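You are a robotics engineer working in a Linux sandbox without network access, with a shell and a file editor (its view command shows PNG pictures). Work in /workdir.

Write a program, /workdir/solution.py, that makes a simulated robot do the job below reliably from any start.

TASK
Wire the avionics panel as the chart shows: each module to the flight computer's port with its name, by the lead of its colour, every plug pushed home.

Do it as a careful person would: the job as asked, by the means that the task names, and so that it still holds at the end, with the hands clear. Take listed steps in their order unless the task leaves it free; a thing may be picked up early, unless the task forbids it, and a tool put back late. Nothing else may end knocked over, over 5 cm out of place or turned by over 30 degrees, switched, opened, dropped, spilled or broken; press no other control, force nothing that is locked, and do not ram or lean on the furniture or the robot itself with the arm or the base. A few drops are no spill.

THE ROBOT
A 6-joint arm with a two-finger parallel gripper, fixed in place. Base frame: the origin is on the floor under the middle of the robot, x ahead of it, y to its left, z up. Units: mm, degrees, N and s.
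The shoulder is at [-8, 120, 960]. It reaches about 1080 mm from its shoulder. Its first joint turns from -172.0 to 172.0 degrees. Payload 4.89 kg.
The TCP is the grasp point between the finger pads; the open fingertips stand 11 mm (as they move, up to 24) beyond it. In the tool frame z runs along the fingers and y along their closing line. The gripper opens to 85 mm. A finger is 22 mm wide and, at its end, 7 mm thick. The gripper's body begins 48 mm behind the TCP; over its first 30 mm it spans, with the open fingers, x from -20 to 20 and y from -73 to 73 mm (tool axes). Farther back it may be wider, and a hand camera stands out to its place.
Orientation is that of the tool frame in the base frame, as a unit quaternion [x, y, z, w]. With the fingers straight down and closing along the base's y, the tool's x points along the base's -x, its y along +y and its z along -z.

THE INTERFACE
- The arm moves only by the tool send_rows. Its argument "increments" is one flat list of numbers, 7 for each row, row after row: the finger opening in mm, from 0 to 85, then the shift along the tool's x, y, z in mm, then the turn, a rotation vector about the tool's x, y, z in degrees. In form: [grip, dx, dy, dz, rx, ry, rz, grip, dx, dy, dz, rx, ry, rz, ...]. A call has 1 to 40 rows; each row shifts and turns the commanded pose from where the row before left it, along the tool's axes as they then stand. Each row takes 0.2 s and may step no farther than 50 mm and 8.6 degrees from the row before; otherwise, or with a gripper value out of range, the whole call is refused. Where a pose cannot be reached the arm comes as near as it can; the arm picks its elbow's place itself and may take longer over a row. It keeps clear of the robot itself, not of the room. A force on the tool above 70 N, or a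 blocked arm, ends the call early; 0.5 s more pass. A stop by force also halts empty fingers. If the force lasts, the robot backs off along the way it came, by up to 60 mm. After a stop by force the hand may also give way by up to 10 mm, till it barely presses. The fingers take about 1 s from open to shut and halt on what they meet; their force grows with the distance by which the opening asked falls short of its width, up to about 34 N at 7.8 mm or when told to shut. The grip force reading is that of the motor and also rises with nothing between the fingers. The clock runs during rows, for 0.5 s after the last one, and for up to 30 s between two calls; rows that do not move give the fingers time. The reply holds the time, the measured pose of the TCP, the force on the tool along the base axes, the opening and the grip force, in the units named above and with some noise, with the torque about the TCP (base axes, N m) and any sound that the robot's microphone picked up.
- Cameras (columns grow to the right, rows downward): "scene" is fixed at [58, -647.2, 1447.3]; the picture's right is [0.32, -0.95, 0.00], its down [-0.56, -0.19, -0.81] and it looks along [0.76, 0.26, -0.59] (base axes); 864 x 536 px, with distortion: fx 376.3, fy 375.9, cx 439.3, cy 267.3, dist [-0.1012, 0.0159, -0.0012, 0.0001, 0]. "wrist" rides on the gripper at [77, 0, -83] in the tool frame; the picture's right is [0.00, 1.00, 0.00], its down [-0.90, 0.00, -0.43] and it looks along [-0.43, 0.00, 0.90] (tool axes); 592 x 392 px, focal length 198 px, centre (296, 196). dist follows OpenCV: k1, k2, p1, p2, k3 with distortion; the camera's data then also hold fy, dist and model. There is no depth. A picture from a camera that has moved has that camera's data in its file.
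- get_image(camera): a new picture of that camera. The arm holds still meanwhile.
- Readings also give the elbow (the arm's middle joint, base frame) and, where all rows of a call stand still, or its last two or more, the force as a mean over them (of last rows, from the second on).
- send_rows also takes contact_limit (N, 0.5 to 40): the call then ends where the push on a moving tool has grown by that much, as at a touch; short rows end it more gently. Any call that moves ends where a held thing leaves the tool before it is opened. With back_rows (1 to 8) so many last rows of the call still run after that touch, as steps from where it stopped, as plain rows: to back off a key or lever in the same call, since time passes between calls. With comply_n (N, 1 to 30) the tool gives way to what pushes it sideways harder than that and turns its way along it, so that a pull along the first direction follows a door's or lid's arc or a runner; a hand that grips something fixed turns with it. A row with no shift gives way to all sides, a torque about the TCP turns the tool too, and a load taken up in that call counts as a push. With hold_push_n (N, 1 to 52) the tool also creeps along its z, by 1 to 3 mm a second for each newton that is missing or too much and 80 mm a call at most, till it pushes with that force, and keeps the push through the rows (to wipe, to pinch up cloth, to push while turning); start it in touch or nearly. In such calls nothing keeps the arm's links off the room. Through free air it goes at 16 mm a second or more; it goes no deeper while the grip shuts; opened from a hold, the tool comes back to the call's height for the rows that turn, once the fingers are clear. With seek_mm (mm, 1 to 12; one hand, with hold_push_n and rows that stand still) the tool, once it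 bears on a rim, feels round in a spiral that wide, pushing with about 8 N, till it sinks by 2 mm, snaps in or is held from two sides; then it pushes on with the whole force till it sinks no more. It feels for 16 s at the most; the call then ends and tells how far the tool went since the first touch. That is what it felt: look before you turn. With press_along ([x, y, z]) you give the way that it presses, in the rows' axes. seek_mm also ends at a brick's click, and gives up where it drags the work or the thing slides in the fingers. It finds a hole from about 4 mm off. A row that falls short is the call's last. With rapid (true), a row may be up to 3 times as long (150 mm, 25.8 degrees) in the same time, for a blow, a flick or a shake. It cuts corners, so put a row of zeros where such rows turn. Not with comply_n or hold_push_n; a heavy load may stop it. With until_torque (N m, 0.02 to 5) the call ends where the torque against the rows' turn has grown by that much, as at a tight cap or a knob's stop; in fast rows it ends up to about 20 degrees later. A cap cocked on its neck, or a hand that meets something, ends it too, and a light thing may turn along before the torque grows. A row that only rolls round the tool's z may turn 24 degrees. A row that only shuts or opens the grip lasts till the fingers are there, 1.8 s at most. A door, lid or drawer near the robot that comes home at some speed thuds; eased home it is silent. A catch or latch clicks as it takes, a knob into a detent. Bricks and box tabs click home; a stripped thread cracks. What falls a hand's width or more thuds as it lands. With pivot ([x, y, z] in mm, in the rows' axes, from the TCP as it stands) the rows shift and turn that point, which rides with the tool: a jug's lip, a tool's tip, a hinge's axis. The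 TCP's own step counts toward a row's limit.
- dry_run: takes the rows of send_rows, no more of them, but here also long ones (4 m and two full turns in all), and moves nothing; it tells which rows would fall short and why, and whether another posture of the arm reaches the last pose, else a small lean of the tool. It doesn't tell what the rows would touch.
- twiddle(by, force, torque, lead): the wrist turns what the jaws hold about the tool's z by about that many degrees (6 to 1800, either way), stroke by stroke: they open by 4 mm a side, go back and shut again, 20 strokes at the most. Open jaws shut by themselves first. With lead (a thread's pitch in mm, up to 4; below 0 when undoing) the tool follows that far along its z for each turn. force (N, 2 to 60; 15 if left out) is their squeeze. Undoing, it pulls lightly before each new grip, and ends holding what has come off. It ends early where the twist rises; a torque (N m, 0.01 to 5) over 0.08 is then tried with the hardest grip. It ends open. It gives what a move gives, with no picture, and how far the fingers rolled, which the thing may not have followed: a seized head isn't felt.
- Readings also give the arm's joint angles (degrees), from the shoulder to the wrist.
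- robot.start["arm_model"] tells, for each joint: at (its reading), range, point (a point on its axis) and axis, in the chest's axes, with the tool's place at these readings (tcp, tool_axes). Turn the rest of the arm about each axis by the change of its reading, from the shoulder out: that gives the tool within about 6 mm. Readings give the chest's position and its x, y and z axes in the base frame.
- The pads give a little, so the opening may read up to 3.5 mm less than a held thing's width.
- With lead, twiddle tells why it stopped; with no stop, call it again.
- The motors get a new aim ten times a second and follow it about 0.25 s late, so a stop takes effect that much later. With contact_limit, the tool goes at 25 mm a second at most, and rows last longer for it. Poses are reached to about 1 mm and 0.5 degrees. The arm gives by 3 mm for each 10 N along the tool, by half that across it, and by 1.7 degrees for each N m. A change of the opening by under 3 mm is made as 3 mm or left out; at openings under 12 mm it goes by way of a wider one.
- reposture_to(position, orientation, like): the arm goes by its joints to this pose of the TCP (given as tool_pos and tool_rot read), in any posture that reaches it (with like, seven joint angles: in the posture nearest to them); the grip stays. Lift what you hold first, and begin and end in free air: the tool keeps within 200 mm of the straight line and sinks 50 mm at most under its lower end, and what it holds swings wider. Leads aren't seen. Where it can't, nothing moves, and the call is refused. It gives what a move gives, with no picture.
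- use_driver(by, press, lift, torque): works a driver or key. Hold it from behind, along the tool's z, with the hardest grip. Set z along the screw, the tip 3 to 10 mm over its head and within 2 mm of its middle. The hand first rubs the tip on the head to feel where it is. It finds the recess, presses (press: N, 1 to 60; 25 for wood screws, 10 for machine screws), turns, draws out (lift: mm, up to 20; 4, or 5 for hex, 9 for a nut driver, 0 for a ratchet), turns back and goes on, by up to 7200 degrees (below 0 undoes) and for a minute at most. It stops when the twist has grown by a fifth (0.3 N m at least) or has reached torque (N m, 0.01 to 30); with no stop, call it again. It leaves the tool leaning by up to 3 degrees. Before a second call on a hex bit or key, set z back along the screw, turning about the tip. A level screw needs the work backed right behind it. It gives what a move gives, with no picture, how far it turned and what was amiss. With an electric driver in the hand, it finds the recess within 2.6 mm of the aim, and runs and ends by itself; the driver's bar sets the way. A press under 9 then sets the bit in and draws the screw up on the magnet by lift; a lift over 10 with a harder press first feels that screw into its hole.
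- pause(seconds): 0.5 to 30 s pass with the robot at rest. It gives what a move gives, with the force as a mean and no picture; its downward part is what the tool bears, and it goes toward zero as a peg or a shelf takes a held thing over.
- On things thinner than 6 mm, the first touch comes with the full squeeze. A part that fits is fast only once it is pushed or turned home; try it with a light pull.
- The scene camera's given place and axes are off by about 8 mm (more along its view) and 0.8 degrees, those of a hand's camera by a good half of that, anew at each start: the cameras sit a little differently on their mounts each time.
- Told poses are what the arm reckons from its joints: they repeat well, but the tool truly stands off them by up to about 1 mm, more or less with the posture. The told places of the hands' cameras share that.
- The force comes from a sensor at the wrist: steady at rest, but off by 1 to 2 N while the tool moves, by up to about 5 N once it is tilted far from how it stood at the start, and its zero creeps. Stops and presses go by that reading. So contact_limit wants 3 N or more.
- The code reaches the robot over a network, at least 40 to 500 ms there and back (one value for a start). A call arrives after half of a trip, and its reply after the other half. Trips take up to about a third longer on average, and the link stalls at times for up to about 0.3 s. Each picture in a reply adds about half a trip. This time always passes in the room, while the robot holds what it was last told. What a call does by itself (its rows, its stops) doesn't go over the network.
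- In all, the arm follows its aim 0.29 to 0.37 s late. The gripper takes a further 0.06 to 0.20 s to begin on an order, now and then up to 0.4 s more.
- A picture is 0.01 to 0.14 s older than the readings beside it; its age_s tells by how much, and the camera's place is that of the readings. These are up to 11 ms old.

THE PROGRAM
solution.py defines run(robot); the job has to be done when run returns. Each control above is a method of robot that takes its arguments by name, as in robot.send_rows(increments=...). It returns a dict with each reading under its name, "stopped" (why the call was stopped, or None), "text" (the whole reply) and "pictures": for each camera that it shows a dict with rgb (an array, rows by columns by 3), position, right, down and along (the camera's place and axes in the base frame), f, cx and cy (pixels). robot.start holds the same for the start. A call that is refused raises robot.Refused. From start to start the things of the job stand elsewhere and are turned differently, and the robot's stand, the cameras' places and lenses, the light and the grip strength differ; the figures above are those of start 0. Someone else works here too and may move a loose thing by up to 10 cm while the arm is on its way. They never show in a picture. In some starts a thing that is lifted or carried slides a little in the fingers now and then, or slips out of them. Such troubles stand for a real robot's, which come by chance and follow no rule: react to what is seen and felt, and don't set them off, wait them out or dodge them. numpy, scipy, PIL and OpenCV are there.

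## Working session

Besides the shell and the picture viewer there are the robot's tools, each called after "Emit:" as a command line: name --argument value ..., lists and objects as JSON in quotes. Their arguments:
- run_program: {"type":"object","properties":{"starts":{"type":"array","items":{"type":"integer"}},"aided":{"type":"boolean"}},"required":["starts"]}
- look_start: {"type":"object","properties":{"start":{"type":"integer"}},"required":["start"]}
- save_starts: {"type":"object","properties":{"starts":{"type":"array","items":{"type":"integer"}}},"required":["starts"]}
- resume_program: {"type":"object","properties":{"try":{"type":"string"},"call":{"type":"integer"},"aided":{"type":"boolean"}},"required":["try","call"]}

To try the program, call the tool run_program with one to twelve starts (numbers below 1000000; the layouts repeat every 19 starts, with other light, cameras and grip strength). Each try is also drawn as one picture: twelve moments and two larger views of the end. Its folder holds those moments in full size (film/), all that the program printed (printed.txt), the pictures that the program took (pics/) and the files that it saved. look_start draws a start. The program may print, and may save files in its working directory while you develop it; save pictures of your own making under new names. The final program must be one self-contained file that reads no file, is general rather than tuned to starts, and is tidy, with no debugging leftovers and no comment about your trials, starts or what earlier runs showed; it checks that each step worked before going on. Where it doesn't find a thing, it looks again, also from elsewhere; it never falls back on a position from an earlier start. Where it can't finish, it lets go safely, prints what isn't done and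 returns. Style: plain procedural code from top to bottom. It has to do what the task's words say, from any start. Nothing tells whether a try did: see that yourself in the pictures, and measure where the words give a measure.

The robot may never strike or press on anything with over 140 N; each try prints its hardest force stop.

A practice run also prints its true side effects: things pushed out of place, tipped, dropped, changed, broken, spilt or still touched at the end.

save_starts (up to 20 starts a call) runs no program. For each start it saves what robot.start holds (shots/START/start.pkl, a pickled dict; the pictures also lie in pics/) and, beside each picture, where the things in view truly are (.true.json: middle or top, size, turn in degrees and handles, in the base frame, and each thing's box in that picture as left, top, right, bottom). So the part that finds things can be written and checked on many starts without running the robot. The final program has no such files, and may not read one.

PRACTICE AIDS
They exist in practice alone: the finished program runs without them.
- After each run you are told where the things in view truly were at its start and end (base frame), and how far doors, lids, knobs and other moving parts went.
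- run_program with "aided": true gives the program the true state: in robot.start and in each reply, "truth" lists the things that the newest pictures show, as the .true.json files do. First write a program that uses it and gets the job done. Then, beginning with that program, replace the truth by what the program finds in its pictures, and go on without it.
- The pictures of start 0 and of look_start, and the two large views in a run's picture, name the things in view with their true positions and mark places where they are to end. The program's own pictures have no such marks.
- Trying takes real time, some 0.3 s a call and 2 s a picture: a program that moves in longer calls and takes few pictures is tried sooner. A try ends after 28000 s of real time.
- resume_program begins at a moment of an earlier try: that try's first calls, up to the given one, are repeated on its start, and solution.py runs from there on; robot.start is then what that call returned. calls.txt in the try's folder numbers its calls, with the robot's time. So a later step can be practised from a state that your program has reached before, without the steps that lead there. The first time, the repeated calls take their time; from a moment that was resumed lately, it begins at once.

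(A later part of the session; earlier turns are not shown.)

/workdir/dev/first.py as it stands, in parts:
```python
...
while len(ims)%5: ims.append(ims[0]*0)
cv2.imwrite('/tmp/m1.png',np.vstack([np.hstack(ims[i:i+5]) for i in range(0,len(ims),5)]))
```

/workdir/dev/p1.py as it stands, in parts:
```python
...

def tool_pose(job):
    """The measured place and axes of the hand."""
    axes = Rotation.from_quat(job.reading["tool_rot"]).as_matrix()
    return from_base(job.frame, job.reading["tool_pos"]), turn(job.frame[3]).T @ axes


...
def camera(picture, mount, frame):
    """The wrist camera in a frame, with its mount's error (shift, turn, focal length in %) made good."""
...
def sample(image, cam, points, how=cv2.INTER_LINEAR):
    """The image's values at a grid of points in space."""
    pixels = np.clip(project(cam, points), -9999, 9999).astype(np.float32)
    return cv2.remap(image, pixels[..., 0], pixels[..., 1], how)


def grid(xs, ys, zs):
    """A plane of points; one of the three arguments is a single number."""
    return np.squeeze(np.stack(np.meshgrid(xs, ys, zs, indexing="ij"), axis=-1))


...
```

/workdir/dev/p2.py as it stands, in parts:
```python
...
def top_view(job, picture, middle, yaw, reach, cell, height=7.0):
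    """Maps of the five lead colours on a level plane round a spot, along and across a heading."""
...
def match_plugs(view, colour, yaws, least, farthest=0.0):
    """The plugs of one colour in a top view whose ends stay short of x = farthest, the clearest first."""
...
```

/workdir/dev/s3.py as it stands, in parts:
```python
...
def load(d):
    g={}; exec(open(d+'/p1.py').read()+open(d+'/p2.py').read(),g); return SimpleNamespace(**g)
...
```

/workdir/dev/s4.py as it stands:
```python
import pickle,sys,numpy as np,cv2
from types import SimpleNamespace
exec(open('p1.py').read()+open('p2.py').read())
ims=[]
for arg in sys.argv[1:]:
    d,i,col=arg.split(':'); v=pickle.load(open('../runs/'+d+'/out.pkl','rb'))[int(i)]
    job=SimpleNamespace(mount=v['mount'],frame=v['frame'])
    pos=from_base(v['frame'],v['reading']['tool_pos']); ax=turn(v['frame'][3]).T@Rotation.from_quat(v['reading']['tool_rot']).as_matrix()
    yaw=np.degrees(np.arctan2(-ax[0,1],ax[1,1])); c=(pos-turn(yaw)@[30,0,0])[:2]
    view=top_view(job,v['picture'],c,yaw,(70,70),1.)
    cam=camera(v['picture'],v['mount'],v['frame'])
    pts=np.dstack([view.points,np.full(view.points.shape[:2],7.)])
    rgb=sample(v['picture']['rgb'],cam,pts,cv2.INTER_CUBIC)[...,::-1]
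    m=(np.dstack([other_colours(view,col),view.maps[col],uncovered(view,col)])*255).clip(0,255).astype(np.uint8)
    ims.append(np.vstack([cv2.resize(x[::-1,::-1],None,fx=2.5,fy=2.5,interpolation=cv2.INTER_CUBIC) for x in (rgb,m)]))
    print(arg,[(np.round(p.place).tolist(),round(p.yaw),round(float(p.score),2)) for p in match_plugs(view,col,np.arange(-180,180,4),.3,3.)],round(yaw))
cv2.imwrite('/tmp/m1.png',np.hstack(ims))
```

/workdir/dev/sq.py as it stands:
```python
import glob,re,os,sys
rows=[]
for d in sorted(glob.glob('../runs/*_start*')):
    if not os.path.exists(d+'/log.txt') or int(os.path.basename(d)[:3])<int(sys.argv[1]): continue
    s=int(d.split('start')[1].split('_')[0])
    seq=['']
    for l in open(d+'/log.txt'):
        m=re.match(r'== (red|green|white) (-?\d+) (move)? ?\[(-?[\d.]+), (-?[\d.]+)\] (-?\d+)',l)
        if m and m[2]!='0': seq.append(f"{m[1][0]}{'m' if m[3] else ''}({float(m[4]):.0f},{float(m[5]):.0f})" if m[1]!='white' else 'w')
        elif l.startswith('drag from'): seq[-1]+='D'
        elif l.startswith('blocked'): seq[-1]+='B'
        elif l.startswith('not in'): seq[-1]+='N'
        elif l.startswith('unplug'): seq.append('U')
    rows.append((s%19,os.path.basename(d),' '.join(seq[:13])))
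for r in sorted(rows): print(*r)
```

Emit:
run_program --starts '[5000,5001,5002,5003,5004,5005,5006,5007,5008,5009,5010,5011]'

```text
start 5000: the program ran to its end; ended at 1576 s after 800 calls; force stops 0; side effects: none; picture: runs/036_start5000/film.png
truly, at the start (base frame, mm): blue lead middle [635.0, 353.0, 743.0]; blue plug middle [762.0, 340.0, 745.0], turned -109.0 degrees; blue plug middle [745.0, 287.0, 745.0], turned -109.0 degrees; yellow lead middle [717.0, 253.0, 743.0]; yellow plug middle [847.0, 266.0, 745.0], turned -103.0 degrees; yellow plug middle [834.0, 211.0, 745.0], turned -103.0 degrees; green lead middle [674.0, -137.0, 743.0]; green plug middle [793.0, -98.0, 746.0], turned -76.0 degrees; green plug middle [806.0, -152.0, 746.0], turned -76.0 degrees; white lead middle [597.0, -203.0, 742.0]; white plug middle [720.0, -168.0, 745.0], turned -87.0 degrees; white plug middle [723.0, -224.0, 745.0], turned -87.0 degrees; red lead middle [689.0, 64.0, 743.0]; red plug middle [824.0, 62.0, 746.0], turned -109.0 degrees; red plug middle [796.0, -19.0, 746.0], turned -109.0 degrees
truly, at the end (base frame, mm): blue lead middle [752.0, 213.0, 759.0]; blue plug middle [869.0, 305.0, 774.0], turned -90.0 degrees; blue plug middle [869.0, 125.0, 774.0], turned -90.0 degrees; yellow lead middle [748.0, 179.0, 757.0]; yellow plug middle [869.0, 229.0, 774.0], turned -90.0 degrees; yellow plug middle [869.0, 160.0, 774.0], turned -90.0 degrees; green lead middle [721.0, 7.0, 745.0]; green plug middle [858.0, 23.0, 747.0], turned -90.0 degrees; green plug middle [805.0, -104.0, 746.0], turned -123.0 degrees; white lead middle [753.0, -38.0, 757.0]; white plug middle [869.0, 53.0, 774.0], turned -90.0 degrees; white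 plug middle [870.0, -127.0, 774.0], turned -90.0 degrees; red lead middle [766.0, -53.0, 757.0]; red plug middle [870.0, 88.0, 774.0], turned -90.0 degrees; red plug middle [870.0, -204.0, 774.0], turned -90.0 degrees; wiring chart middle [1115.0, 118.0, 873.0], turned -86.0 degrees
Not done: the green lead is not known to be home in the computer's LIDAR port.
Not done: the green lead is not known to be home in the LIDAR module.
real 1680 cpu 235

start 5001: the program ran to its end; ended at 1454 s after 660 calls; force stops 0; side effects: none; picture: runs/036_start5001/film.png
truly, at the start (base frame, mm): blue lead middle [447.0, 382.0, 742.0]; blue plug middle [571.0, 412.0, 745.0], turned -89.0 degrees; blue plug middle [572.0, 356.0, 745.0], turned -89.0 degrees; yellow lead middle [564.0, 227.0, 743.0]; yellow plug middle [669.0, 301.0, 745.0], turned -65.0 degrees; yellow plug middle [688.0, 252.0, 745.0], turned -67.0 degrees; green lead middle [546.0, -81.0, 743.0]; green plug middle [651.0, -3.0, 746.0], turned -67.0 degrees; green plug middle [671.0, -55.0, 746.0], turned -63.0 degrees; white lead middle [469.0, -181.0, 743.0]; white plug middle [536.0, -78.0, 745.0], turned -52.0 degrees; white plug middle [595.0, -126.0, 745.0], turned -55.0 degrees; red lead middle [550.0, 170.0, 744.0]; red plug middle [675.0, 197.0, 746.0], turned -95.0 degrees; red plug middle [682.0, 124.0, 746.0], turned -92.0 degrees
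truly, at the end (base frame, mm): blue lead middle [603.0, 313.0, 758.0]; blue plug middle [720.0, 404.0, 774.0], turned -90.0 degrees; blue plug middle [720.0, 224.0, 774.0], turned -90.0 degrees; yellow lead middle [631.0, 240.0, 759.0]; yellow plug middle [720.0, 260.0, 774.0], turned -90.0 degrees; yellow plug middle [720.0, 328.0, 774.0], turned -90.0 degrees; green lead middle [597.0, 82.0, 755.0]; green plug middle [722.0, 116.0, 774.0], turned -90.0 degrees; green plug middle [722.0, 48.0, 774.0], turned -90.0 degrees; white lead middle [602.0, 61.0, 758.0]; white plug middle [720.0, 152.0, 774.0], turned -90.0 degrees; white plug middle [719.0, -28.0, 773.0], turned -90.0 degrees; red lead middle [620.0, 56.0, 758.0]; red plug middle [720.0, 188.0, 774.0], turned -90.0 degrees; red plug middle [720.0, -104.0, 774.0], turned -90.0 degrees; wiring chart middle [959.0, 38.0, 873.0], turned -96.0 degrees
All five leads are wired and all ten plugs are home.
real 1373 cpu 165

start 5002: the program ran to its end; ended at 1183 s after 499 calls; force stops 0; side effects: none; picture: runs/036_start5002/film.png
truly, at the start (base frame, mm): blue lead middle [479.0, 399.0, 742.0]; blue plug middle [606.0, 390.0, 745.0], turned -107.0 degrees; blue plug middle [590.0, 336.0, 745.0], turned -107.0 degrees; yellow lead middle [606.0, 291.0, 743.0]; yellow plug middle [735.0, 288.0, 745.0], turned -107.0 degrees; yellow plug middle [719.0, 235.0, 745.0], turned -107.0 degrees; green lead middle [611.0, 30.0, 745.0]; green plug middle [743.0, 9.0, 746.0], turned -109.0 degrees; green plug middle [718.0, -32.0, 746.0], turned -104.0 degrees; white lead middle [518.0, 11.0, 743.0]; white plug middle [646.0, 13.0, 745.0], turned -105.0 degrees; white plug middle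 [634.0, -43.0, 745.0], turned -102.0 degrees; red lead middle [565.0, 114.0, 745.0]; red plug middle [680.0, 185.0, 746.0], turned -75.0 degrees; red plug middle [700.0, 99.0, 746.0], turned -78.0 degrees
truly, at the end (base frame, mm): blue lead middle [669.0, 312.0, 763.0]; blue plug middle [770.0, 224.0, 774.0], turned -90.0 degrees; blue plug middle [769.0, 404.0, 774.0], turned -90.0 degrees; yellow lead middle [648.0, 283.0, 756.0]; yellow plug middle [770.0, 328.0, 774.0], turned -90.0 degrees; yellow plug middle [770.0, 260.0, 774.0], turned -90.0 degrees; green lead middle [647.0, 83.0, 755.0]; green plug middle [772.0, 116.0, 774.0], turned -90.0 degrees; green plug middle [772.0, 48.0, 774.0], turned -90.0 degrees; white lead middle [652.0, 61.0, 759.0]; white plug middle [770.0, 152.0, 774.0], turned -90.0 degrees; white plug middle [770.0, -28.0, 774.0], turned -90.0 degrees; red lead middle [665.0, 43.0, 761.0]; red plug middle [770.0, 188.0, 774.0], turned -90.0 degrees; red plug middle [770.0, -104.0, 774.0], turned -90.0 degrees; wiring chart middle [999.0, 53.0, 873.0], turned -93.0 degrees
All five leads are wired and all ten plugs are home.
real 966 cpu 97

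start 5003: the program ran to its end; ended at 971 s after 453 calls; force stops 0; side effects: none; picture: runs/036_start5003/film.png
truly, at the start (base frame, mm): blue lead middle [541.0, 316.0, 742.0]; blue plug middle [664.0, 348.0, 745.0], turned -88.0 degrees; blue plug middle [666.0, 292.0, 745.0], turned -88.0 degrees; yellow lead middle [632.0, 254.0, 743.0]; yellow plug middle [761.0, 269.0, 745.0], turned -101.0 degrees; yellow plug middle [750.0, 214.0, 745.0], turned -101.0 degrees; green lead middle [660.0, -54.0, 743.0]; green plug middle [785.0, -44.0, 746.0], turned -92.0 degrees; green plug middle [784.0, -100.0, 746.0], turned -92.0 degrees; white lead middle [544.0, -176.0, 742.0]; white plug middle [644.0, -96.0, 745.0], turned -64.0 degrees; white plug middle [668.0, -147.0, 745.0], turned -64.0 degrees; red lead middle [613.0, 109.0, 743.0]; red plug middle [748.0, 115.0, 746.0], turned -106.0 degrees; red plug middle [725.0, 33.0, 746.0], turned -106.0 degrees
truly, at the end (base frame, mm): blue lead middle [702.0, 263.0, 760.0]; blue plug middle [819.0, 355.0, 774.0], turned -90.0 degrees; blue plug middle [819.0, 175.0, 774.0], turned -90.0 degrees; yellow lead middle [697.0, 235.0, 757.0]; yellow plug middle [819.0, 279.0, 774.0], turned -90.0 degrees; yellow plug middle [819.0, 211.0, 774.0], turned -90.0 degrees; green lead middle [697.0, 36.0, 756.0]; green plug middle [822.0, 66.0, 774.0], turned -90.0 degrees; green plug middle [822.0, -2.0, 774.0], turned -90.0 degrees; white lead middle [702.0, 12.0, 759.0]; white plug middle [820.0, 102.0, 774.0], turned -90.0 degrees; white plug middle [820.0, -78.0, 774.0], turned -90.0 degrees; red lead middle [715.0, -6.0, 759.0]; red plug middle [820.0, 138.0, 774.0], turned -90.0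 degrees; red plug middle [820.0, -154.0, 774.0], turned -90.0 degrees; wiring chart middle [1044.0, 33.0, 873.0], turned -94.0 degrees
All five leads are wired and all ten plugs are home.
real 843 cpu 86

start 5004: the program ran to its end; ended at 1022 s after 504 calls; force stops 0; side effects: none; picture: runs/036_start5004/film.png
truly, at the start (base frame, mm): blue lead middle [683.0, 423.0, 743.0]; blue plug middle [807.0, 391.0, 745.0], turned -117.0 degrees; blue plug middle [782.0, 341.0, 745.0], turned -117.0 degrees; yellow lead middle [720.0, 186.0, 743.0]; yellow plug middle [821.0, 265.0, 745.0], turned -64.0 degrees; yellow plug middle [845.0, 215.0, 745.0], turned -64.0 degrees; green lead middle [714.0, -48.0, 743.0]; green plug middle [843.0, -39.0, 746.0], turned -98.0 degrees; green plug middle [836.0, -94.0, 746.0], turned -99.0 degrees; white lead middle [571.0, -121.0, 742.0]; white plug middle [694.0, -90.0, 745.0], turned -90.0 degrees; white plug middle [697.0, -144.0, 745.0], turned -88.0 degrees; red lead middle [676.0, 82.0, 743.0]; red plug middle [807.0, 114.0, 746.0], turned -95.0 degrees; red plug middle [800.0, 28.0, 746.0], turned -95.0 degrees
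truly, at the end (base frame, mm): blue lead middle [752.0, 263.0, 760.0]; blue plug middle [869.0, 355.0, 774.0], turned -90.0 degrees; blue plug middle [869.0, 175.0, 774.0], turned -90.0 degrees; yellow lead middle [746.0, 245.0, 757.0]; yellow plug middle [869.0, 279.0, 774.0], turned -90.0 degrees; yellow plug middle [869.0, 211.0, 774.0], turned -90.0 degrees; green lead middle [747.0, 25.0, 756.0]; green plug middle [872.0, 66.0, 774.0], turned -90.0 degrees; green plug middle [872.0, -2.0, 774.0], turned -90.0 degrees; white lead middle [752.0, 12.0, 759.0]; white plug middle [869.0, 103.0, 774.0], turned -90.0 degrees; white plug middle [870.0, -78.0, 774.0], turned -90.0 degrees; red lead middle [765.0, -7.0, 760.0]; red plug middle [870.0, 138.0, 774.0], turned -90.0 degrees; red plug middle [870.0, -154.0, 774.0], turned -90.0 degrees; wiring chart middle [1107.0, 30.0, 873.0], turned -96.0 degrees
All five leads are wired and all ten plugs are home.
real 904 cpu 103

start 5005: the program ran to its end; ended at 1023 s after 480 calls; force stops 0; side effects: none; picture: runs/036_start5005/film.png
truly, at the start (base frame, mm): blue lead middle [642.0, 407.0, 743.0]; blue plug middle [770.0, 424.0, 745.0], turned -94.0 degrees; blue plug middle [763.0, 379.0, 745.0], turned -91.0 degrees; yellow lead middle [641.0, 371.0, 744.0]; yellow plug middle [771.0, 319.0, 745.0], turned -117.0 degrees; yellow plug middle [714.0, 283.0, 745.0], turned -118.0 degrees; green lead middle [678.0, 29.0, 743.0]; green plug middle [808.0, 49.0, 746.0], turned -90.0 degrees; green plug middle [801.0, -5.0, 746.0], turned -93.0 degrees; white lead middle [659.0, -221.0, 743.0]; white plug middle [756.0, -137.0, 745.0], turned -62.0 degrees; white plug middle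 [782.0, -187.0, 745.0], turned -62.0 degrees; red lead middle [624.0, 85.0, 744.0]; red plug middle [725.0, 169.0, 746.0], turned -69.0 degrees; red plug middle [759.0, 100.0, 746.0], turned -69.0 degrees
truly, at the end (base frame, mm): blue lead middle [703.0, 313.0, 758.0]; blue plug middle [819.0, 404.0, 774.0], turned -90.0 degrees; blue plug middle [819.0, 224.0, 774.0], turned -90.0 degrees; yellow lead middle [696.0, 294.0, 757.0]; yellow plug middle [820.0, 328.0, 774.0], turned -90.0 degrees; yellow plug middle [820.0, 260.0, 774.0], turned -90.0 degrees; green lead middle [697.0, 79.0, 756.0]; green plug middle [822.0, 116.0, 774.0], turned -90.0 degrees; green plug middle [822.0, 48.0, 774.0], turned -90.0 degrees; white lead middle [702.0, 61.0, 759.0]; white plug middle [820.0, 152.0, 774.0], turned -90.0 degrees; white plug middle [820.0, -28.0, 774.0], turned -90.0 degrees; red lead middle [715.0, 43.0, 759.0]; red plug middle [820.0, 188.0, 774.0], turned -90.0 degrees; red plug middle [820.0, -104.0, 774.0], turned -90.0 degrees; wiring chart middle [1050.0, 146.0, 873.0], turned -87.0 degrees
All five leads are wired and all ten plugs are home.
real 953 cpu 92

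start 5006: the program ran to its end; ended at 1056 s after 494 calls; force stops 0; side effects: none; picture: runs/036_start5006/film.png
truly, at the start (base frame, mm): blue lead middle [533.0, 299.0, 743.0]; blue plug middle [659.0, 276.0, 745.0], turned -113.0 degrees; blue plug middle [637.0, 225.0, 745.0], turned -113.0 degrees; yellow lead middle [614.0, 128.0, 743.0]; yellow plug middle [737.0, 163.0, 745.0], turned -87.0 degrees; yellow plug middle [741.0, 107.0, 745.0], turned -87.0 degrees; green lead middle [608.0, -139.0, 743.0]; green plug middle [737.0, -170.0, 746.0], turned -111.0 degrees; green plug middle [707.0, -219.0, 746.0], turned -115.0 degrees; white lead middle [503.0, -240.0, 743.0]; white plug middle [629.0, -214.0, 745.0], turned -91.0 degrees; white plug middle [628.0, -270.0, 745.0], turned -91.0 degrees; red lead middle [613.0, -90.0, 745.0]; red plug middle [688.0, 23.0, 746.0], turned -53.0 degrees; red plug middle [739.0, -46.0, 746.0], turned -54.0 degrees
truly, at the end (base frame, mm): blue lead middle [652.0, 163.0, 760.0]; blue plug middle [769.0, 254.0, 774.0], turned -90.0 degrees; blue plug middle [769.0, 74.0, 774.0], turned -90.0 degrees; yellow lead middle [647.0, 151.0, 757.0]; yellow plug middle [769.0, 178.0, 774.0], turned -90.0 degrees; yellow plug middle [769.0, 110.0, 774.0], turned -90.0 degrees; green lead middle [647.0, -75.0, 756.0]; green plug middle [772.0, -34.0, 774.0], turned -90.0 degrees; green plug middle [772.0, -102.0, 774.0], turned -90.0 degrees; white lead middle [652.0, -89.0, 759.0]; white plug middle [770.0, 2.0, 774.0], turned -90.0 degrees; white plug middle [770.0, -178.0, 774.0], turned -90.0 degrees; red lead middle [665.0, -107.0, 760.0]; red plug middle [770.0, 38.0, 774.0],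 turned -90.0 degrees; red plug middle [770.0, -254.0, 774.0], turned -90.0 degrees; wiring chart middle [1025.0, 78.0, 873.0], turned -90.0 degrees
All five leads are wired and all ten plugs are home.
real 911 cpu 96

start 5007: the program ran to its end; ended at 2079 s after 1023 calls; force stops 0; side effects: none; picture: runs/036_start5007/film.png
truly, at the start (base frame, mm): blue lead middle [780.0, 406.0, 743.0]; blue plug middle [904.0, 376.0, 745.0], turned -116.0 degrees; blue plug middle [879.0, 326.0, 745.0], turned -116.0 degrees; yellow lead middle [710.0, 180.0, 744.0]; yellow plug middle [838.0, 208.0, 745.0], turned -85.0 degrees; yellow plug middle [830.0, 159.0, 745.0], turned -86.0 degrees; green lead middle [710.0, -137.0, 744.0]; green plug middle [813.0, -56.0, 746.0], turned -64.0 degrees; green plug middle [835.0, -107.0, 746.0], turned -63.0 degrees; white lead middle [666.0, -157.0, 744.0]; white plug middle [800.0, -176.0, 745.0], turned -106.0 degrees; white plug middle [766.0, -227.0, 745.0], turned -109.0 degrees; red lead middle [769.0, 100.0, 743.0]; red plug middle [904.0, 110.0, 746.0], turned -103.0 degrees; red plug middle [883.0, 26.0, 746.0], turned -105.0 degrees
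truly, at the end (base frame, mm): blue lead middle [796.0, 224.0, 750.0]; blue plug middle [919.0, 305.0, 774.0], turned -90.0 degrees; blue plug middle [910.0, 135.0, 745.0], turned -96.0 degrees; yellow lead middle [869.0, 90.0, 756.0]; yellow plug middle [918.0, 225.0, 773.0], turned -79.0 degrees; yellow plug middle [859.0, 164.0, 746.0], turned 6.0 degrees; green lead middle [743.0, -66.0, 744.0]; green plug middle [826.0, 18.0, 746.0], turned -87.0 degrees; green plug middle [900.0, -113.0, 746.0], turned -91.0 degrees; white lead middle [730.0, -86.0, 744.0]; white plug middle [772.0, -200.0, 745.0], turned -173.0 degrees; white plug middle [745.0, -215.0, 745.0], turned -166.0 degrees; red lead middle [879.0, -60.0, 756.0]; red plug middle [920.0, -203.0, 774.0], turned -92.0 degrees; red plug middle [922.0, 49.0, 748.0], turned -1.0 degrees; wiring chart middle [1136.0, 133.0, 873.0], turned -95.0 degrees
Not done: the blue lead is not known to be home in the GPS module.
Not done: the yellow lead is not known to be home in the CAMERA module.
Not done: the yellow lead is not known to be home in the computer's CAMERA port.
Not done: the blue lead is not known to be home in the computer's GPS port.
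Not done: the red lead is not known to be home in the computer's POWER port.
Not done: the white lead is not known to be home in the computer's RADIO port.
Not done: the green lead is not known to be home in the computer's LIDAR port.
Not done: the green lead is not known to be home in the LIDAR module.
Not done: the white lead is not known to be home in the RADIO module.
Not done: the red lead is not known to be home in the POWER module.
real 2885 cpu 347

start 5008: the program ran to its end; ended at 1061 s after 555 calls; force stops 0; side effects: none; picture: runs/036_start5008/film.png
truly, at the start (base frame, mm): blue lead middle [664.0, 370.0, 743.0]; blue plug middle [790.0, 386.0, 745.0], turned -94.0 degrees; blue plug middle [786.0, 330.0, 745.0], turned -97.0 degrees; yellow lead middle [716.0, 298.0, 744.0]; yellow plug middle [844.0, 312.0, 745.0], turned -96.0 degrees; yellow plug middle [837.0, 256.0, 745.0], turned -94.0 degrees; green lead middle [710.0, 31.0, 743.0]; green plug middle [837.0, 62.0, 746.0], turned -89.0 degrees; green plug middle [838.0, 6.0, 746.0], turned -89.0 degrees; white lead middle [730.0, -99.0, 743.0]; white plug middle [854.0, -130.0, 745.0], turned -117.0 degrees; white plug middle [829.0, -180.0, 745.0], turned -117.0 degrees; red lead middle [776.0, 207.0, 743.0]; red plug middle [910.0, 192.0, 746.0], turned -117.0 degrees; red plug middle [875.0, 114.0, 746.0], turned -114.0 degrees
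truly, at the end (base frame, mm): blue lead middle [802.0, 313.0, 760.0]; blue plug middle [920.0, 404.0, 774.0], turned -90.0 degrees; blue plug middle [920.0, 224.0, 774.0], turned -90.0 degrees; yellow lead middle [797.0, 301.0, 756.0]; yellow plug middle [919.0, 328.0, 774.0], turned -90.0 degrees; yellow plug middle [920.0, 260.0, 774.0], turned -90.0 degrees; green lead middle [797.0, 76.0, 756.0]; green plug middle [922.0, 116.0, 774.0], turned -90.0 degrees; green plug middle [922.0, 48.0, 774.0], turned -90.0 degrees; white lead middle [802.0, 61.0, 759.0]; white plug middle [920.0, 152.0, 774.0], turned -90.0 degrees; white plug middle [920.0, -28.0, 774.0], turned -90.0 degrees; red lead middle [815.0, 43.0, 760.0]; red plug middle [920.0, 188.0, 774.0], turned -90.0 degrees; red plug middle [920.0, -104.0, 774.0], turned -90.0 degrees; wiring chart middle [1158.0, 164.0, 873.0], turned -96.0 degrees
All five leads are wired and all ten plugs are home.
real 963 cpu 121

start 5009: the program ran to its end; ended at 1006 s after 458 calls; force stops 0; side effects: none; picture: runs/036_start5009/film.png
truly, at the start (base frame, mm): blue lead middle [747.0, 296.0, 743.0]; blue plug middle [875.0, 300.0, 745.0], turned -101.0 degrees; blue plug middle [865.0, 245.0, 745.0], turned -101.0 degrees; yellow lead middle [749.0, 74.0, 743.0]; yellow plug middle [844.0, 156.0, 745.0], turned -58.0 degrees; yellow plug middle [874.0, 108.0, 745.0], turned -58.0 degrees; green lead middle [713.0, -85.0, 745.0]; green plug middle [859.0, -86.0, 746.0], turned -95.0 degrees; green plug middle [809.0, -138.0, 746.0], turned -91.0 degrees; white lead middle [735.0, -251.0, 743.0]; white plug middle [847.0, -189.0, 745.0], turned -74.0 degrees; white plug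 middle [863.0, -243.0, 745.0], turned -74.0 degrees; red lead middle [708.0, -39.0, 743.0]; red plug middle [797.0, 61.0, 746.0], turned -58.0 degrees; red plug middle [840.0, -10.0, 746.0], turned -67.0 degrees
truly, at the end (base frame, mm): blue lead middle [802.0, 213.0, 760.0]; blue plug middle [920.0, 304.0, 774.0], turned -90.0 degrees; blue plug middle [920.0, 124.0, 774.0], turned -90.0 degrees; yellow lead middle [797.0, 199.0, 757.0]; yellow plug middle [920.0, 228.0, 774.0], turned -90.0 degrees; yellow plug middle [920.0, 160.0, 774.0], turned -90.0 degrees; green lead middle [797.0, -24.0, 756.0]; green plug middle [922.0, 16.0, 774.0], turned -90.0 degrees; green plug middle [922.0, -52.0, 774.0], turned -90.0 degrees; white lead middle [802.0, -39.0, 759.0]; white plug middle [919.0, 52.0, 774.0], turned -90.0 degrees; white plug middle [920.0, -128.0, 774.0], turned -90.0 degrees; red lead middle [815.0, -57.0, 759.0]; red plug middle [920.0, 88.0, 774.0], turned -90.0 degrees; red plug middle [920.0, -204.0, 774.0], turned -90.0 degrees; wiring chart middle [1132.0, 76.0, 873.0], turned -90.0 degrees
All five leads are wired and all ten plugs are home.
real 866 cpu 88

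start 5010: the program ran to its end; ended at 951 s after 500 calls; force stops 0; side effects: none; picture: runs/036_start5010/film.png
truly, at the start (base frame, mm): blue lead middle [684.0, 450.0, 743.0]; blue plug middle [805.0, 410.0, 745.0], turned -121.0 degrees; blue plug middle [776.0, 362.0, 745.0], turned -121.0 degrees; yellow lead middle [667.0, 243.0, 743.0]; yellow plug middle [786.0, 291.0, 745.0], turned -80.0 degrees; yellow plug middle [795.0, 236.0, 745.0], turned -80.0 degrees; green lead middle [673.0, -35.0, 744.0]; green plug middle [786.0, 21.0, 746.0], turned -78.0 degrees; green plug middle [805.0, -30.0, 746.0], turned -77.0 degrees; white lead middle [605.0, -187.0, 743.0]; white plug middle [715.0, -120.0, 745.0], turned -71.0 degrees; white plug middle [732.0, -173.0, 745.0], turned -71.0 degrees; red lead middle [665.0, 50.0, 744.0]; red plug middle [766.0, 150.0, 746.0], turned -62.0 degrees; red plug middle [789.0, 72.0, 746.0], turned -59.0 degrees
truly, at the end (base frame, mm): blue lead middle [752.0, 263.0, 760.0]; blue plug middle [870.0, 354.0, 774.0], turned -90.0 degrees; blue plug middle [870.0, 174.0, 774.0], turned -90.0 degrees; yellow lead middle [746.0, 248.0, 756.0]; yellow plug middle [869.0, 278.0, 774.0], turned -90.0 degrees; yellow plug middle [870.0, 210.0, 774.0], turned -90.0 degrees; green lead middle [747.0, 37.0, 756.0]; green plug middle [872.0, 66.0, 774.0], turned -90.0 degrees; green plug middle [872.0, -2.0, 774.0], turned -90.0 degrees; white lead middle [752.0, 13.0, 760.0]; white plug middle [870.0, 102.0, 774.0], turned -90.0 degrees; white plug middle [870.0, -78.0, 774.0], turned -90.0 degrees; red lead middle [766.0, -8.0, 758.0]; red plug middle [870.0, 138.0, 774.0], turned -90.0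 degrees; red plug middle [870.0, -154.0, 774.0], turned -90.0 degrees; wiring chart middle [1099.0, 53.0, 873.0], turned -83.0 degrees
All five leads are wired and all ten plugs are home.
real 906 cpu 102

start 5011: the program ran to its end; ended at 945 s after 461 calls; force stops 0; side effects: none; picture: runs/036_start5011/film.png
truly, at the start (base frame, mm): blue lead middle [689.0, 329.0, 743.0]; blue plug middle [817.0, 320.0, 745.0], turned -107.0 degrees; blue plug middle [801.0, 267.0, 745.0], turned -107.0 degrees; yellow lead middle [726.0, 248.0, 743.0]; yellow plug middle [854.0, 215.0, 745.0], turned -127.0 degrees; yellow plug middle [820.0, 170.0, 745.0], turned -127.0 degrees; green lead middle [710.0, -95.0, 743.0]; green plug middle [839.0, -83.0, 746.0], turned -97.0 degrees; green plug middle [832.0, -139.0, 746.0], turned -97.0 degrees; white lead middle [637.0, -232.0, 743.0]; white plug middle [764.0, -218.0, 745.0], turned -96.0 degrees; white plug middle [758.0, -273.0, 745.0], turned -96.0 degrees; red lead middle [664.0, 16.0, 743.0]; red plug middle [798.0, 25.0, 746.0], turned -105.0 degrees; red plug middle [777.0, -58.0, 746.0], turned -105.0 degrees
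truly, at the end (base frame, mm): blue lead middle [752.0, 163.0, 758.0]; blue plug middle [869.0, 254.0, 774.0], turned -90.0 degrees; blue plug middle [869.0, 74.0, 774.0], turned -90.0 degrees; yellow lead middle [750.0, 122.0, 757.0]; yellow plug middle [869.0, 178.0, 774.0], turned -90.0 degrees; yellow plug middle [869.0, 110.0, 774.0], turned -90.0 degrees; green lead middle [747.0, -64.0, 755.0]; green plug middle [872.0, -34.0, 774.0], turned -90.0 degrees; green plug middle [872.0, -102.0, 774.0], turned -90.0 degrees; white lead middle [752.0, -87.0, 760.0]; white plug middle [870.0, 2.0, 774.0], turned -90.0 degrees; white plug middle [870.0, -178.0, 774.0], turned -90.0 degrees; red lead middle [765.0, -107.0, 759.0]; red plug middle [870.0, 38.0, 774.0], turned -90.0 degrees; red plug middle [870.0, -254.0, 774.0], turned -90.0 degrees; wiring chart middle [1104.0, -50.0, 873.0], turned -85.0 degrees
All five leads are wired and all ten plugs are home.
real 849 cpu 89
```

```bash
cd /workdir/dev; python3 sq.py 36
```

```text
3 036_start5000  g(-107,-297)B g(-109,-297)B g(-107,-297)D g(-101,-289)B g(-101,-289)B g(-101,-289)B g(-101,-289)D g(-119,-257)B g(-119,-257)B g(-119,-257)B g(-119,-257)D g(-119,-257)B
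4 036_start5001 BBDBBDBBBDBBD rm(-37,-32) g(-83,-193) g(-59,-241) w w r(-67,-107)
5 036_start5002  rm(-103,-127) g(-37,-173) g(-69,-217) w w r(-55,-111)
6 036_start5003  g(-53,-209) g(-55,-265) w w r(-109,-105)
7 036_start5004  g(-59,-135)B g(-57,-135)B g(-57,-135)D g(-129,-121) g(-75,-185) w w r(-75,-105)
8 036_start5005  g(-37,-113) rm(-69,-87) g(-39,-163) w w r(-67,-107)
9 036_start5006 D rm(-43,-86) g(-35,-277) g(-67,-319) w w r(-65,-107)
10 036_start5007 DBDB UBBDB UBBDBBBDBBBDBBBDBBD rm(-31,-29)D rm(-31,-29)B rm(-31,-29)D rm(-31,-29)B rm(-31,-29) U r(-91,-19)B g(-123,-147) U
11 036_start5008  g(-105,-131) g(-95,-183) wB wB wD wB wB wB wD w w r(-67,-105)
12 036_start5009  g(-57,-143) g(-89,-203) w w r(-85,-103)
13 036_start5010 BBD r(-93,-33) g(-73,-121) g(-81,-169) w w
14 036_start5011  r(-141,-145) g(-65,-101) g(-65,-163) w w
```

```bash
cd /workdir/dev; python3 lg.py ../runs/036_start5000 | cut -c1-170 | sed -n '6,24p'; python3 - <<'E'
import pickle
V=pickle.load(open('../runs/036_start5000/out.pkl','rb'))
print(''.join(v['who'][0] for v in V))
E
```

```text
== blue 216  [-101.0,282.0] 60 t 428.5 [v35]  w16.6 z2.2 p0.5>4.9 home 9.7 T d 0.7
== green -72  [-107.0,-297.0] 20 t 480.8 [v38] approach [-4.1,9.1,0.0] T T blocked None 13.9
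== green -72  [-109.0,-297.0] 20 t 503.5 [v41] approach [-4.1,9.1,0.0] T T blocked None 13.8
== green -72  [-107.0,-297.0] 20 t 528.4 [v44] drag from 0.7 drag 2.9 [-15.9,-9.2,2.5]
== green -72  [-101.0,-289.0] 20 t 558.1 [v47] approach [5.9,-8.1,0.0] T T blocked None 14.0
== green -72  [-101.0,-289.0] 20 t 583.1 [v50] approach [17.2,0.1,0.0] T T blocked None 14.0
== green -72  [-101.0,-289.0] 20 t 608.5 [v53] approach [17.2,0.1,0.0] T T blocked None 14.1
== green -72  [-101.0,-289.0] 20 t 633.8 [v56] drag from 0.6 drag 16.0 [-8.9,-7.3,2.3]
== green -72  [-119.0,-257.0] 30 t 668.4 [v59] approach [7.1,15.7,0.0] T T blocked None 14.0
== green -72  [-119.0,-257.0] 30 t 693.7 [v62] approach [-22.1,10.3,0.0] T T blocked stop 14.0
== green -72  [-119.0,-257.0] 30 t 716.6 [v65] approach [1.3,-24.4,0.0] T T blocked None 13.8
== green -72  [-119.0,-257.0] 30 t 742.6 [v68] drag from 7.6 drag 0.0 [-5.9,-3.0,10.4]
== green -72  [-119.0,-257.0] 30 t 772.6 [v71] approach [-22.1,10.3,0.0] T T blocked None 13.9
== green -72  [-119.0,-257.0] 30 t 797.6 [v74] approach [-4.4,9.0,0.0] T T blocked None 13.7
== green -72  [-117.0,-257.0] 30 t 822.0 [v77] approach [-4.4,9.0,0.0] T T blocked None 13.8
== green -140  [-107.0,-275.0] 40 t 846.3 [v80] approach [6.4,-7.7,0.0] T T blocked None 13.7
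== green -140  [-109.0,-275.0] 40 t 870.7 [v83] approach [6.4,-7.7,0.0] T T blocked None 13.7
== green -140  [-109.0,-273.0] 40 t 895.5 [v86] drag from 0.7 drag 16.0 [-7.2,-7.7,2.8]
== green -140  [-147.0,-239.0] 50 t 930.2 [v89] approach [8.1,-5.9,0.0] T T blocked None 13.9
ffvvvvvvvssiissiissiississississississississississississississississississississississississississississississississississississississssssss
```

```bash
cd /workdir/dev; python3 lg.py ../runs/036_start5007 | cut -c1-150 | head -30
```

```text
# ../runs/036_start5007
== yellow 140 move [-77.0,60.0] -20 t 218.0 [v23] approach [-2.8,-9.6,0.0] T T w17.1 z5.8
== yellow 72  [-87.0,10.0] -20 t 256.0 [v26] approach [-10.7,13.5,0.0] T T w17.1 z5.7 p2.2>5.0 home 8.9 T d -0.2
== red 0  [-43.0,96.0] -10 t 308.7 [v29] drag from 7.5 drag 0.0 [-18.2,3.7,9.7]
== red 0  [-33.0,96.0] -10 t 337.5 [v32] gap 7.3 blocked stop 19.8
== red 0  [-33.0,96.0] -10 t 360.7 [v35] drag from 8.6 drag 0.0 [0.4,-0.7,11.1]
== red 0  [-29.0,92.0] -10 t 390.6 [v38] gap 5.1 blocked stop 35.2
== red 0  [-33.0,94.0] -10 t 411.2 [v41] unplug 72 !heard: pop
== red 0  [-33.0,94.0] -10 t 447.6 [v44] gap 7.8 w12.9 z2.4 p3.2>5.4 home 9.7 T d -0.2
== yellow 72  [-97.0,62.0] -110 t 501.5 [v47] approach [-15.4,19.0,0.0] T T blocked None 10.8
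== yellow 72  [-97.0,62.0] -110 t 529.2 [v50] approach [5.8,-16.2,0.0] T T blocked None 11.0
== yellow 72  [-97.0,62.0] -110 t 567.7 [v55] not there
== blue 36  [-55.0,238.0] -30 t 598.0 [v61]  w17.1 z2.1 p2.6>4.9 home 9.3 T d -0.3
== yellow 72  [-97.0,62.0] -110 t 655.4 [v64] drag from 10.8
== yellow 72  [-97.0,62.0] -110 t 681.7 [v67] approach [-15.4,19.0,0.0] T T blocked None 11.1
== yellow 72  [-97.0,62.0] -110 t 710.0 [v70] unplug 36 !heard: pop
== yellow 72  [-97.0,60.0] -100 t 753.3 [v74] approach [17.2,0.1,0.0] T T blocked None 7.1
== yellow 72  [-91.0,64.0] 40 t 784.6 [v78] approach [17.2,1.3,0.0] T T blocked None 5.7
== yellow 72  [-91.0,64.0] -120 t 810.4 [v81] drag from 4.8 drag 1.5 [-0.4,0.8,6.0]
== yellow 72  [-83.0,70.0] 30 t 847.2 [v85] approach [17.2,-0.5,0.0] T T blocked None 5.6
== yellow 72  [-83.0,70.0] 40 t 873.2 [v88] approach [23.6,-6.3,0.0] T T blocked None 5.6
== yellow 72  [-83.0,70.0] 40 t 899.0 [v91] approach [-15.0,-25.7,0.0] T T blocked None 7.8
== yellow 72  [-65.0,84.0] 30 t 925.7 [v94] drag from 0.8 drag 2.7 [0.2,0.6,2.2]
== yellow 72  [-59.0,96.0] 30 t 956.2 [v97] approach [-17.6,-23.9,0.0] T T blocked None 10.8
== yellow 140  [-61.0,118.0] 30 t 982.3 [v100] approach [-4.4,9.0,0.0] T T blocked None 10.9
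== yellow 140  [-61.0,118.0] 30 t 1007.2 [v103] approach [-4.4,9.0,0.0] T T blocked None 11.0
== yellow 140  [-61.0,118.0] 30 t 1032.1 [v106] drag from 0.8 drag 2.7 [0.3,0.1,3.0]
== yellow 140  [-51.0,124.0] 20 t 1062.0 [v109] approach [-4.1,9.1,0.0] T T blocked None 10.8
== yellow 140  [-51.0,122.0] 20 t 1086.5 [v112] approach [-8.1,18.3,0.0] T T blocked None 10.8
== yellow 140  [-51.0,120.0] 20 t 1111.2 [v115] approach [-6.8,18.8,0.0] T T blocked None 10.9
```

```bash
cd /workdir/dev; cat > v5.py <<'E'
import pickle,sys,numpy as np,cv2
from p1 import *
# v5.py run idx... : survey pair (index of the inspect view) as top view + crop of the inspect picture
V=pickle.load(open('../runs/'+sys.argv[1]+'/out.pkl','rb'))
ims=[]
for n in map(int,sys.argv[2:]):
    b=max(i for i in range(n+1) if V[i]['who']=='survey' and V[i-1]['who']=='survey'); a=b-1
    if V[a]['reading']['tool_pos'][1]<V[b]['reading']['tool_pos'][1]: a,b=b,a
    c=1.3; parts=[]
    for i,ys in ((a,np.arange(310,-20,-c)),(b,np.arange(-20,-400,-c))):
        v=V[i]; cam=camera(v['picture'],v['mount'],v['frame'])
        parts.append(sample(v['picture']['rgb'],cam,grid(np.arange(25,-280,-c),ys,5.),cv2.INTER_CUBIC))
    im=np.hstack(parts)
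    k=min(n,len(V)-1); crop=cv2.resize(V[k]['picture']['rgb'][40:200,216:376][::-1,::-1],(im.shape[0],)*2,interpolation=cv2.INTER_CUBIC)
    im=np.hstack([im,crop])[...,::-1].copy(); cv2.putText(im,str(n),(5,im.shape[0]-8),0,.6,(0,255,255),2); ims.append(im)
while len(ims)%2: ims.append(ims[0]*0)
cv2.imwrite('/tmp/m1.png',np.vstack([np.hstack(ims[i:i+2]) for i in range(0,len(ims),2)]))
E
python3 v5.py 036_start5000 23 38 47 59 80 89; cp /tmp/m1.png /tmp/m2.png; python3 v5.py 036_start5007 23 26 29 44 47 74 85 100
```

```text
(no output)
```

View /tmp/m2.png

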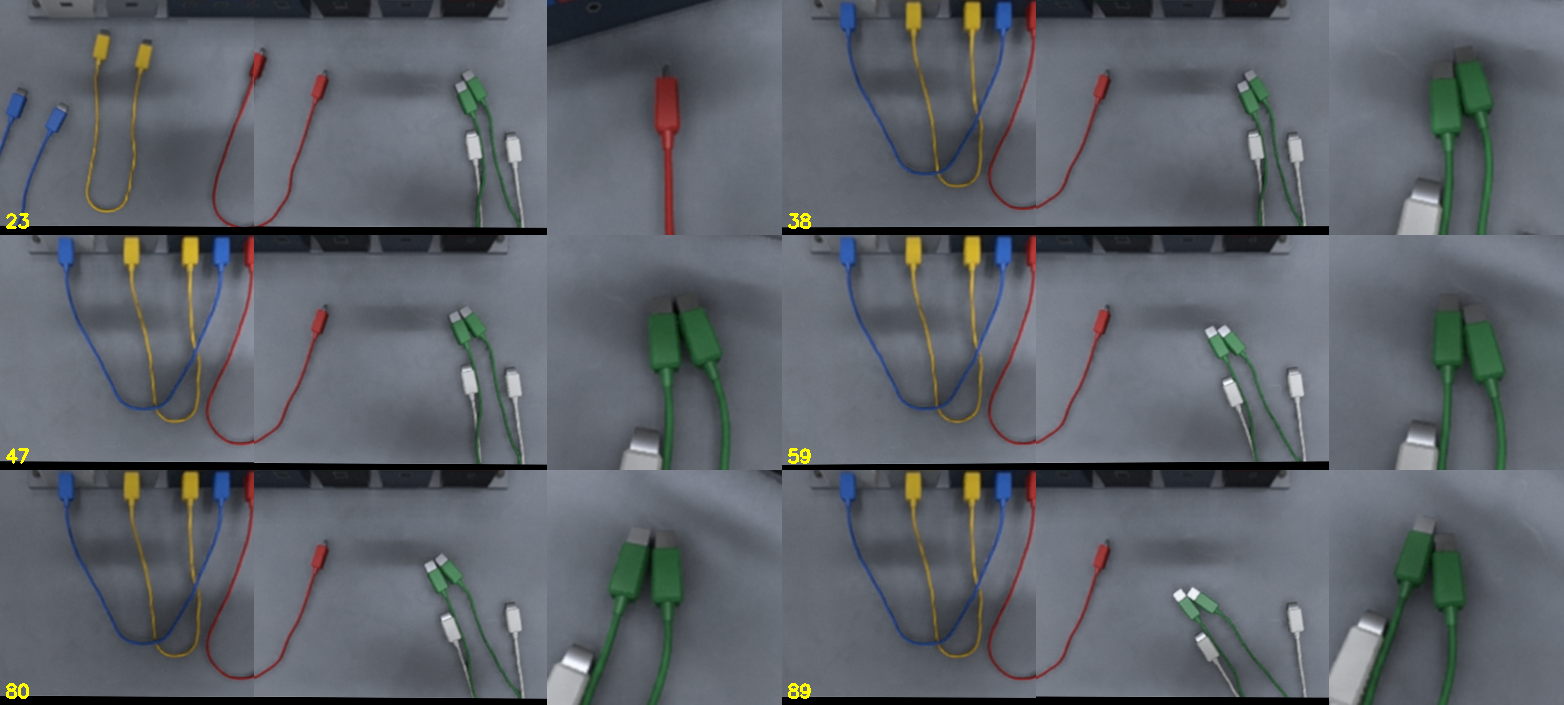

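View /tmp/m1.png

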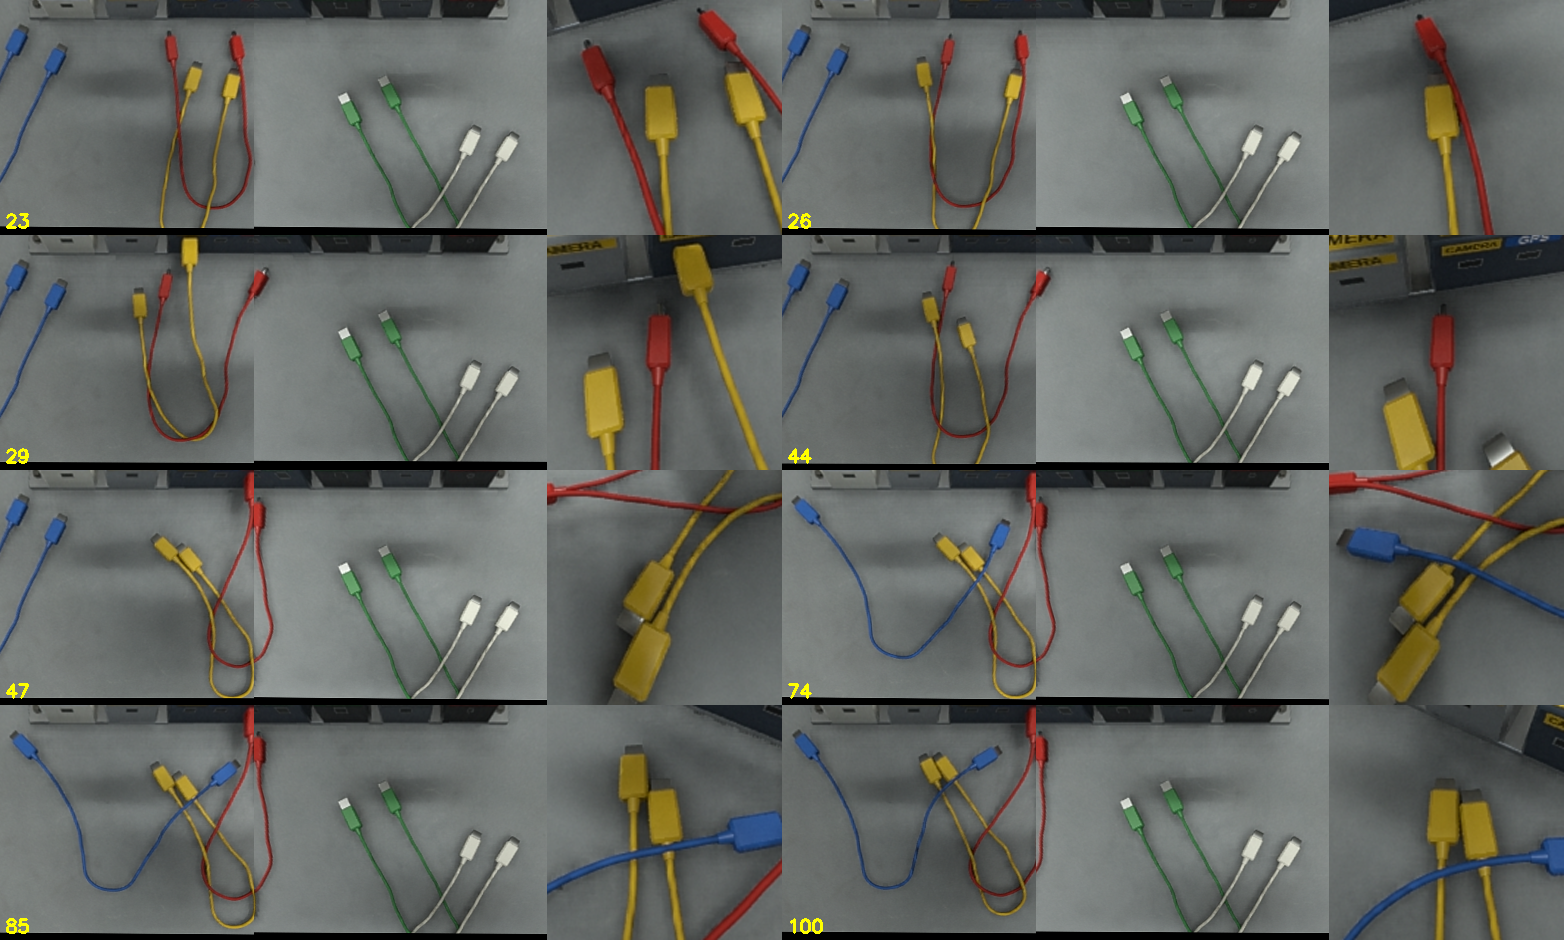

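```bash
cd /workdir/dev; python3 s4.py 036_start5007:47:yellow 036_start5007:50:yellow 036_start5007:74:yellow 036_start5007:81:yellow 036_start5007:85:yellow; python3 - <<'E'
import pickle,numpy as np,cv2
from types import SimpleNamespace
exec(open('p1.py').read()+open('p2.py').read())
V=pickle.load(open('../runs/036_start5007/out.pkl','rb'))
for i in (45,46,47,50,74,81):
    v=V[i]; job=SimpleNamespace(mount=v['mount'],frame=v['frame'])
    view=top_view(job,v['picture'],np.array([-90.,70]),0,(70,70),1. if v['who']=='inspect' else 2.)
    print(i,v['who'],[[(np.round(p.place).tolist(),round(p.yaw),round(float(p.score),2)) for p in match_plugs(view,'yellow',ys,.3,3.)] for ys in (np.arange(-60,80,4),np.arange(80,300,4))])
E
```

```text
036_start5007:47:yellow [([-76.0, 95.0], 42, 0.77), ([-91.0, 62.0], 38, 0.66), ([-167.0, 36.0], -162, 0.38), ([-127.0, 43.0], -158, 0.36)] -110
036_start5007:50:yellow [([-77.0, 95.0], 46, 0.78), ([-89.0, 62.0], 34, 0.54), ([-167.0, 36.0], -162, 0.36), ([-125.0, 45.0], -158, 0.33)] -110
036_start5007:74:yellow [([-76.0, 95.0], 44, 0.78), ([-89.0, 62.0], 36, 0.6), ([-161.0, 38.0], -156, 0.35)] -100
036_start5007:81:yellow [([-74.0, 94.0], 40, 0.72), ([-88.0, 63.0], 36, 0.55), ([-167.0, 38.0], -160, 0.37)] -120
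036_start5007:85:yellow [([-70.0, 98.0], 34, 0.75), ([-82.0, 69.0], 34, 0.69)] 30
45 survey [[([-78.0, 94.0], 44, 0.7), ([-90.0, 62.0], 32, 0.46)], [([-96.0, 64.0], -104, 0.52), ([-76.0, 100.0], 80, 0.41), ([-118.0, 52.0], -140, 0.34)]]
46 survey [[([-76.0, 96.0], 44, 0.69), ([-90.0, 62.0], 40, 0.5)], [([-98.0, 60.0], -104, 0.5), ([-76.0, 96.0], 80, 0.48)]]
47 inspect [[([-76.0, 95.0], 44, 0.78), ([-90.0, 62.0], 36, 0.61)], [([-95.0, 63.0], -108, 0.56), ([-74.0, 97.0], -136, 0.41), ([-126.0, 44.0], -156, 0.36)]]
50 inspect [[([-76.0, 95.0], 44, 0.79), ([-90.0, 62.0], 36, 0.63)], [([-94.0, 64.0], -108, 0.56), ([-75.0, 98.0], 80, 0.4), ([-114.0, 54.0], -136, 0.34)]]
74 inspect [[([-76.0, 95.0], 44, 0.77), ([-89.0, 62.0], 36, 0.59)], [([-76.0, 95.0], -140, 0.53), ([-95.0, 61.0], -104, 0.5)]]
81 inspect [[([-74.0, 94.0], 40, 0.72), ([-89.0, 63.0], 40, 0.55)], [([-75.0, 93.0], -140, 0.53), ([-94.0, 61.0], -104, 0.47)]]
```

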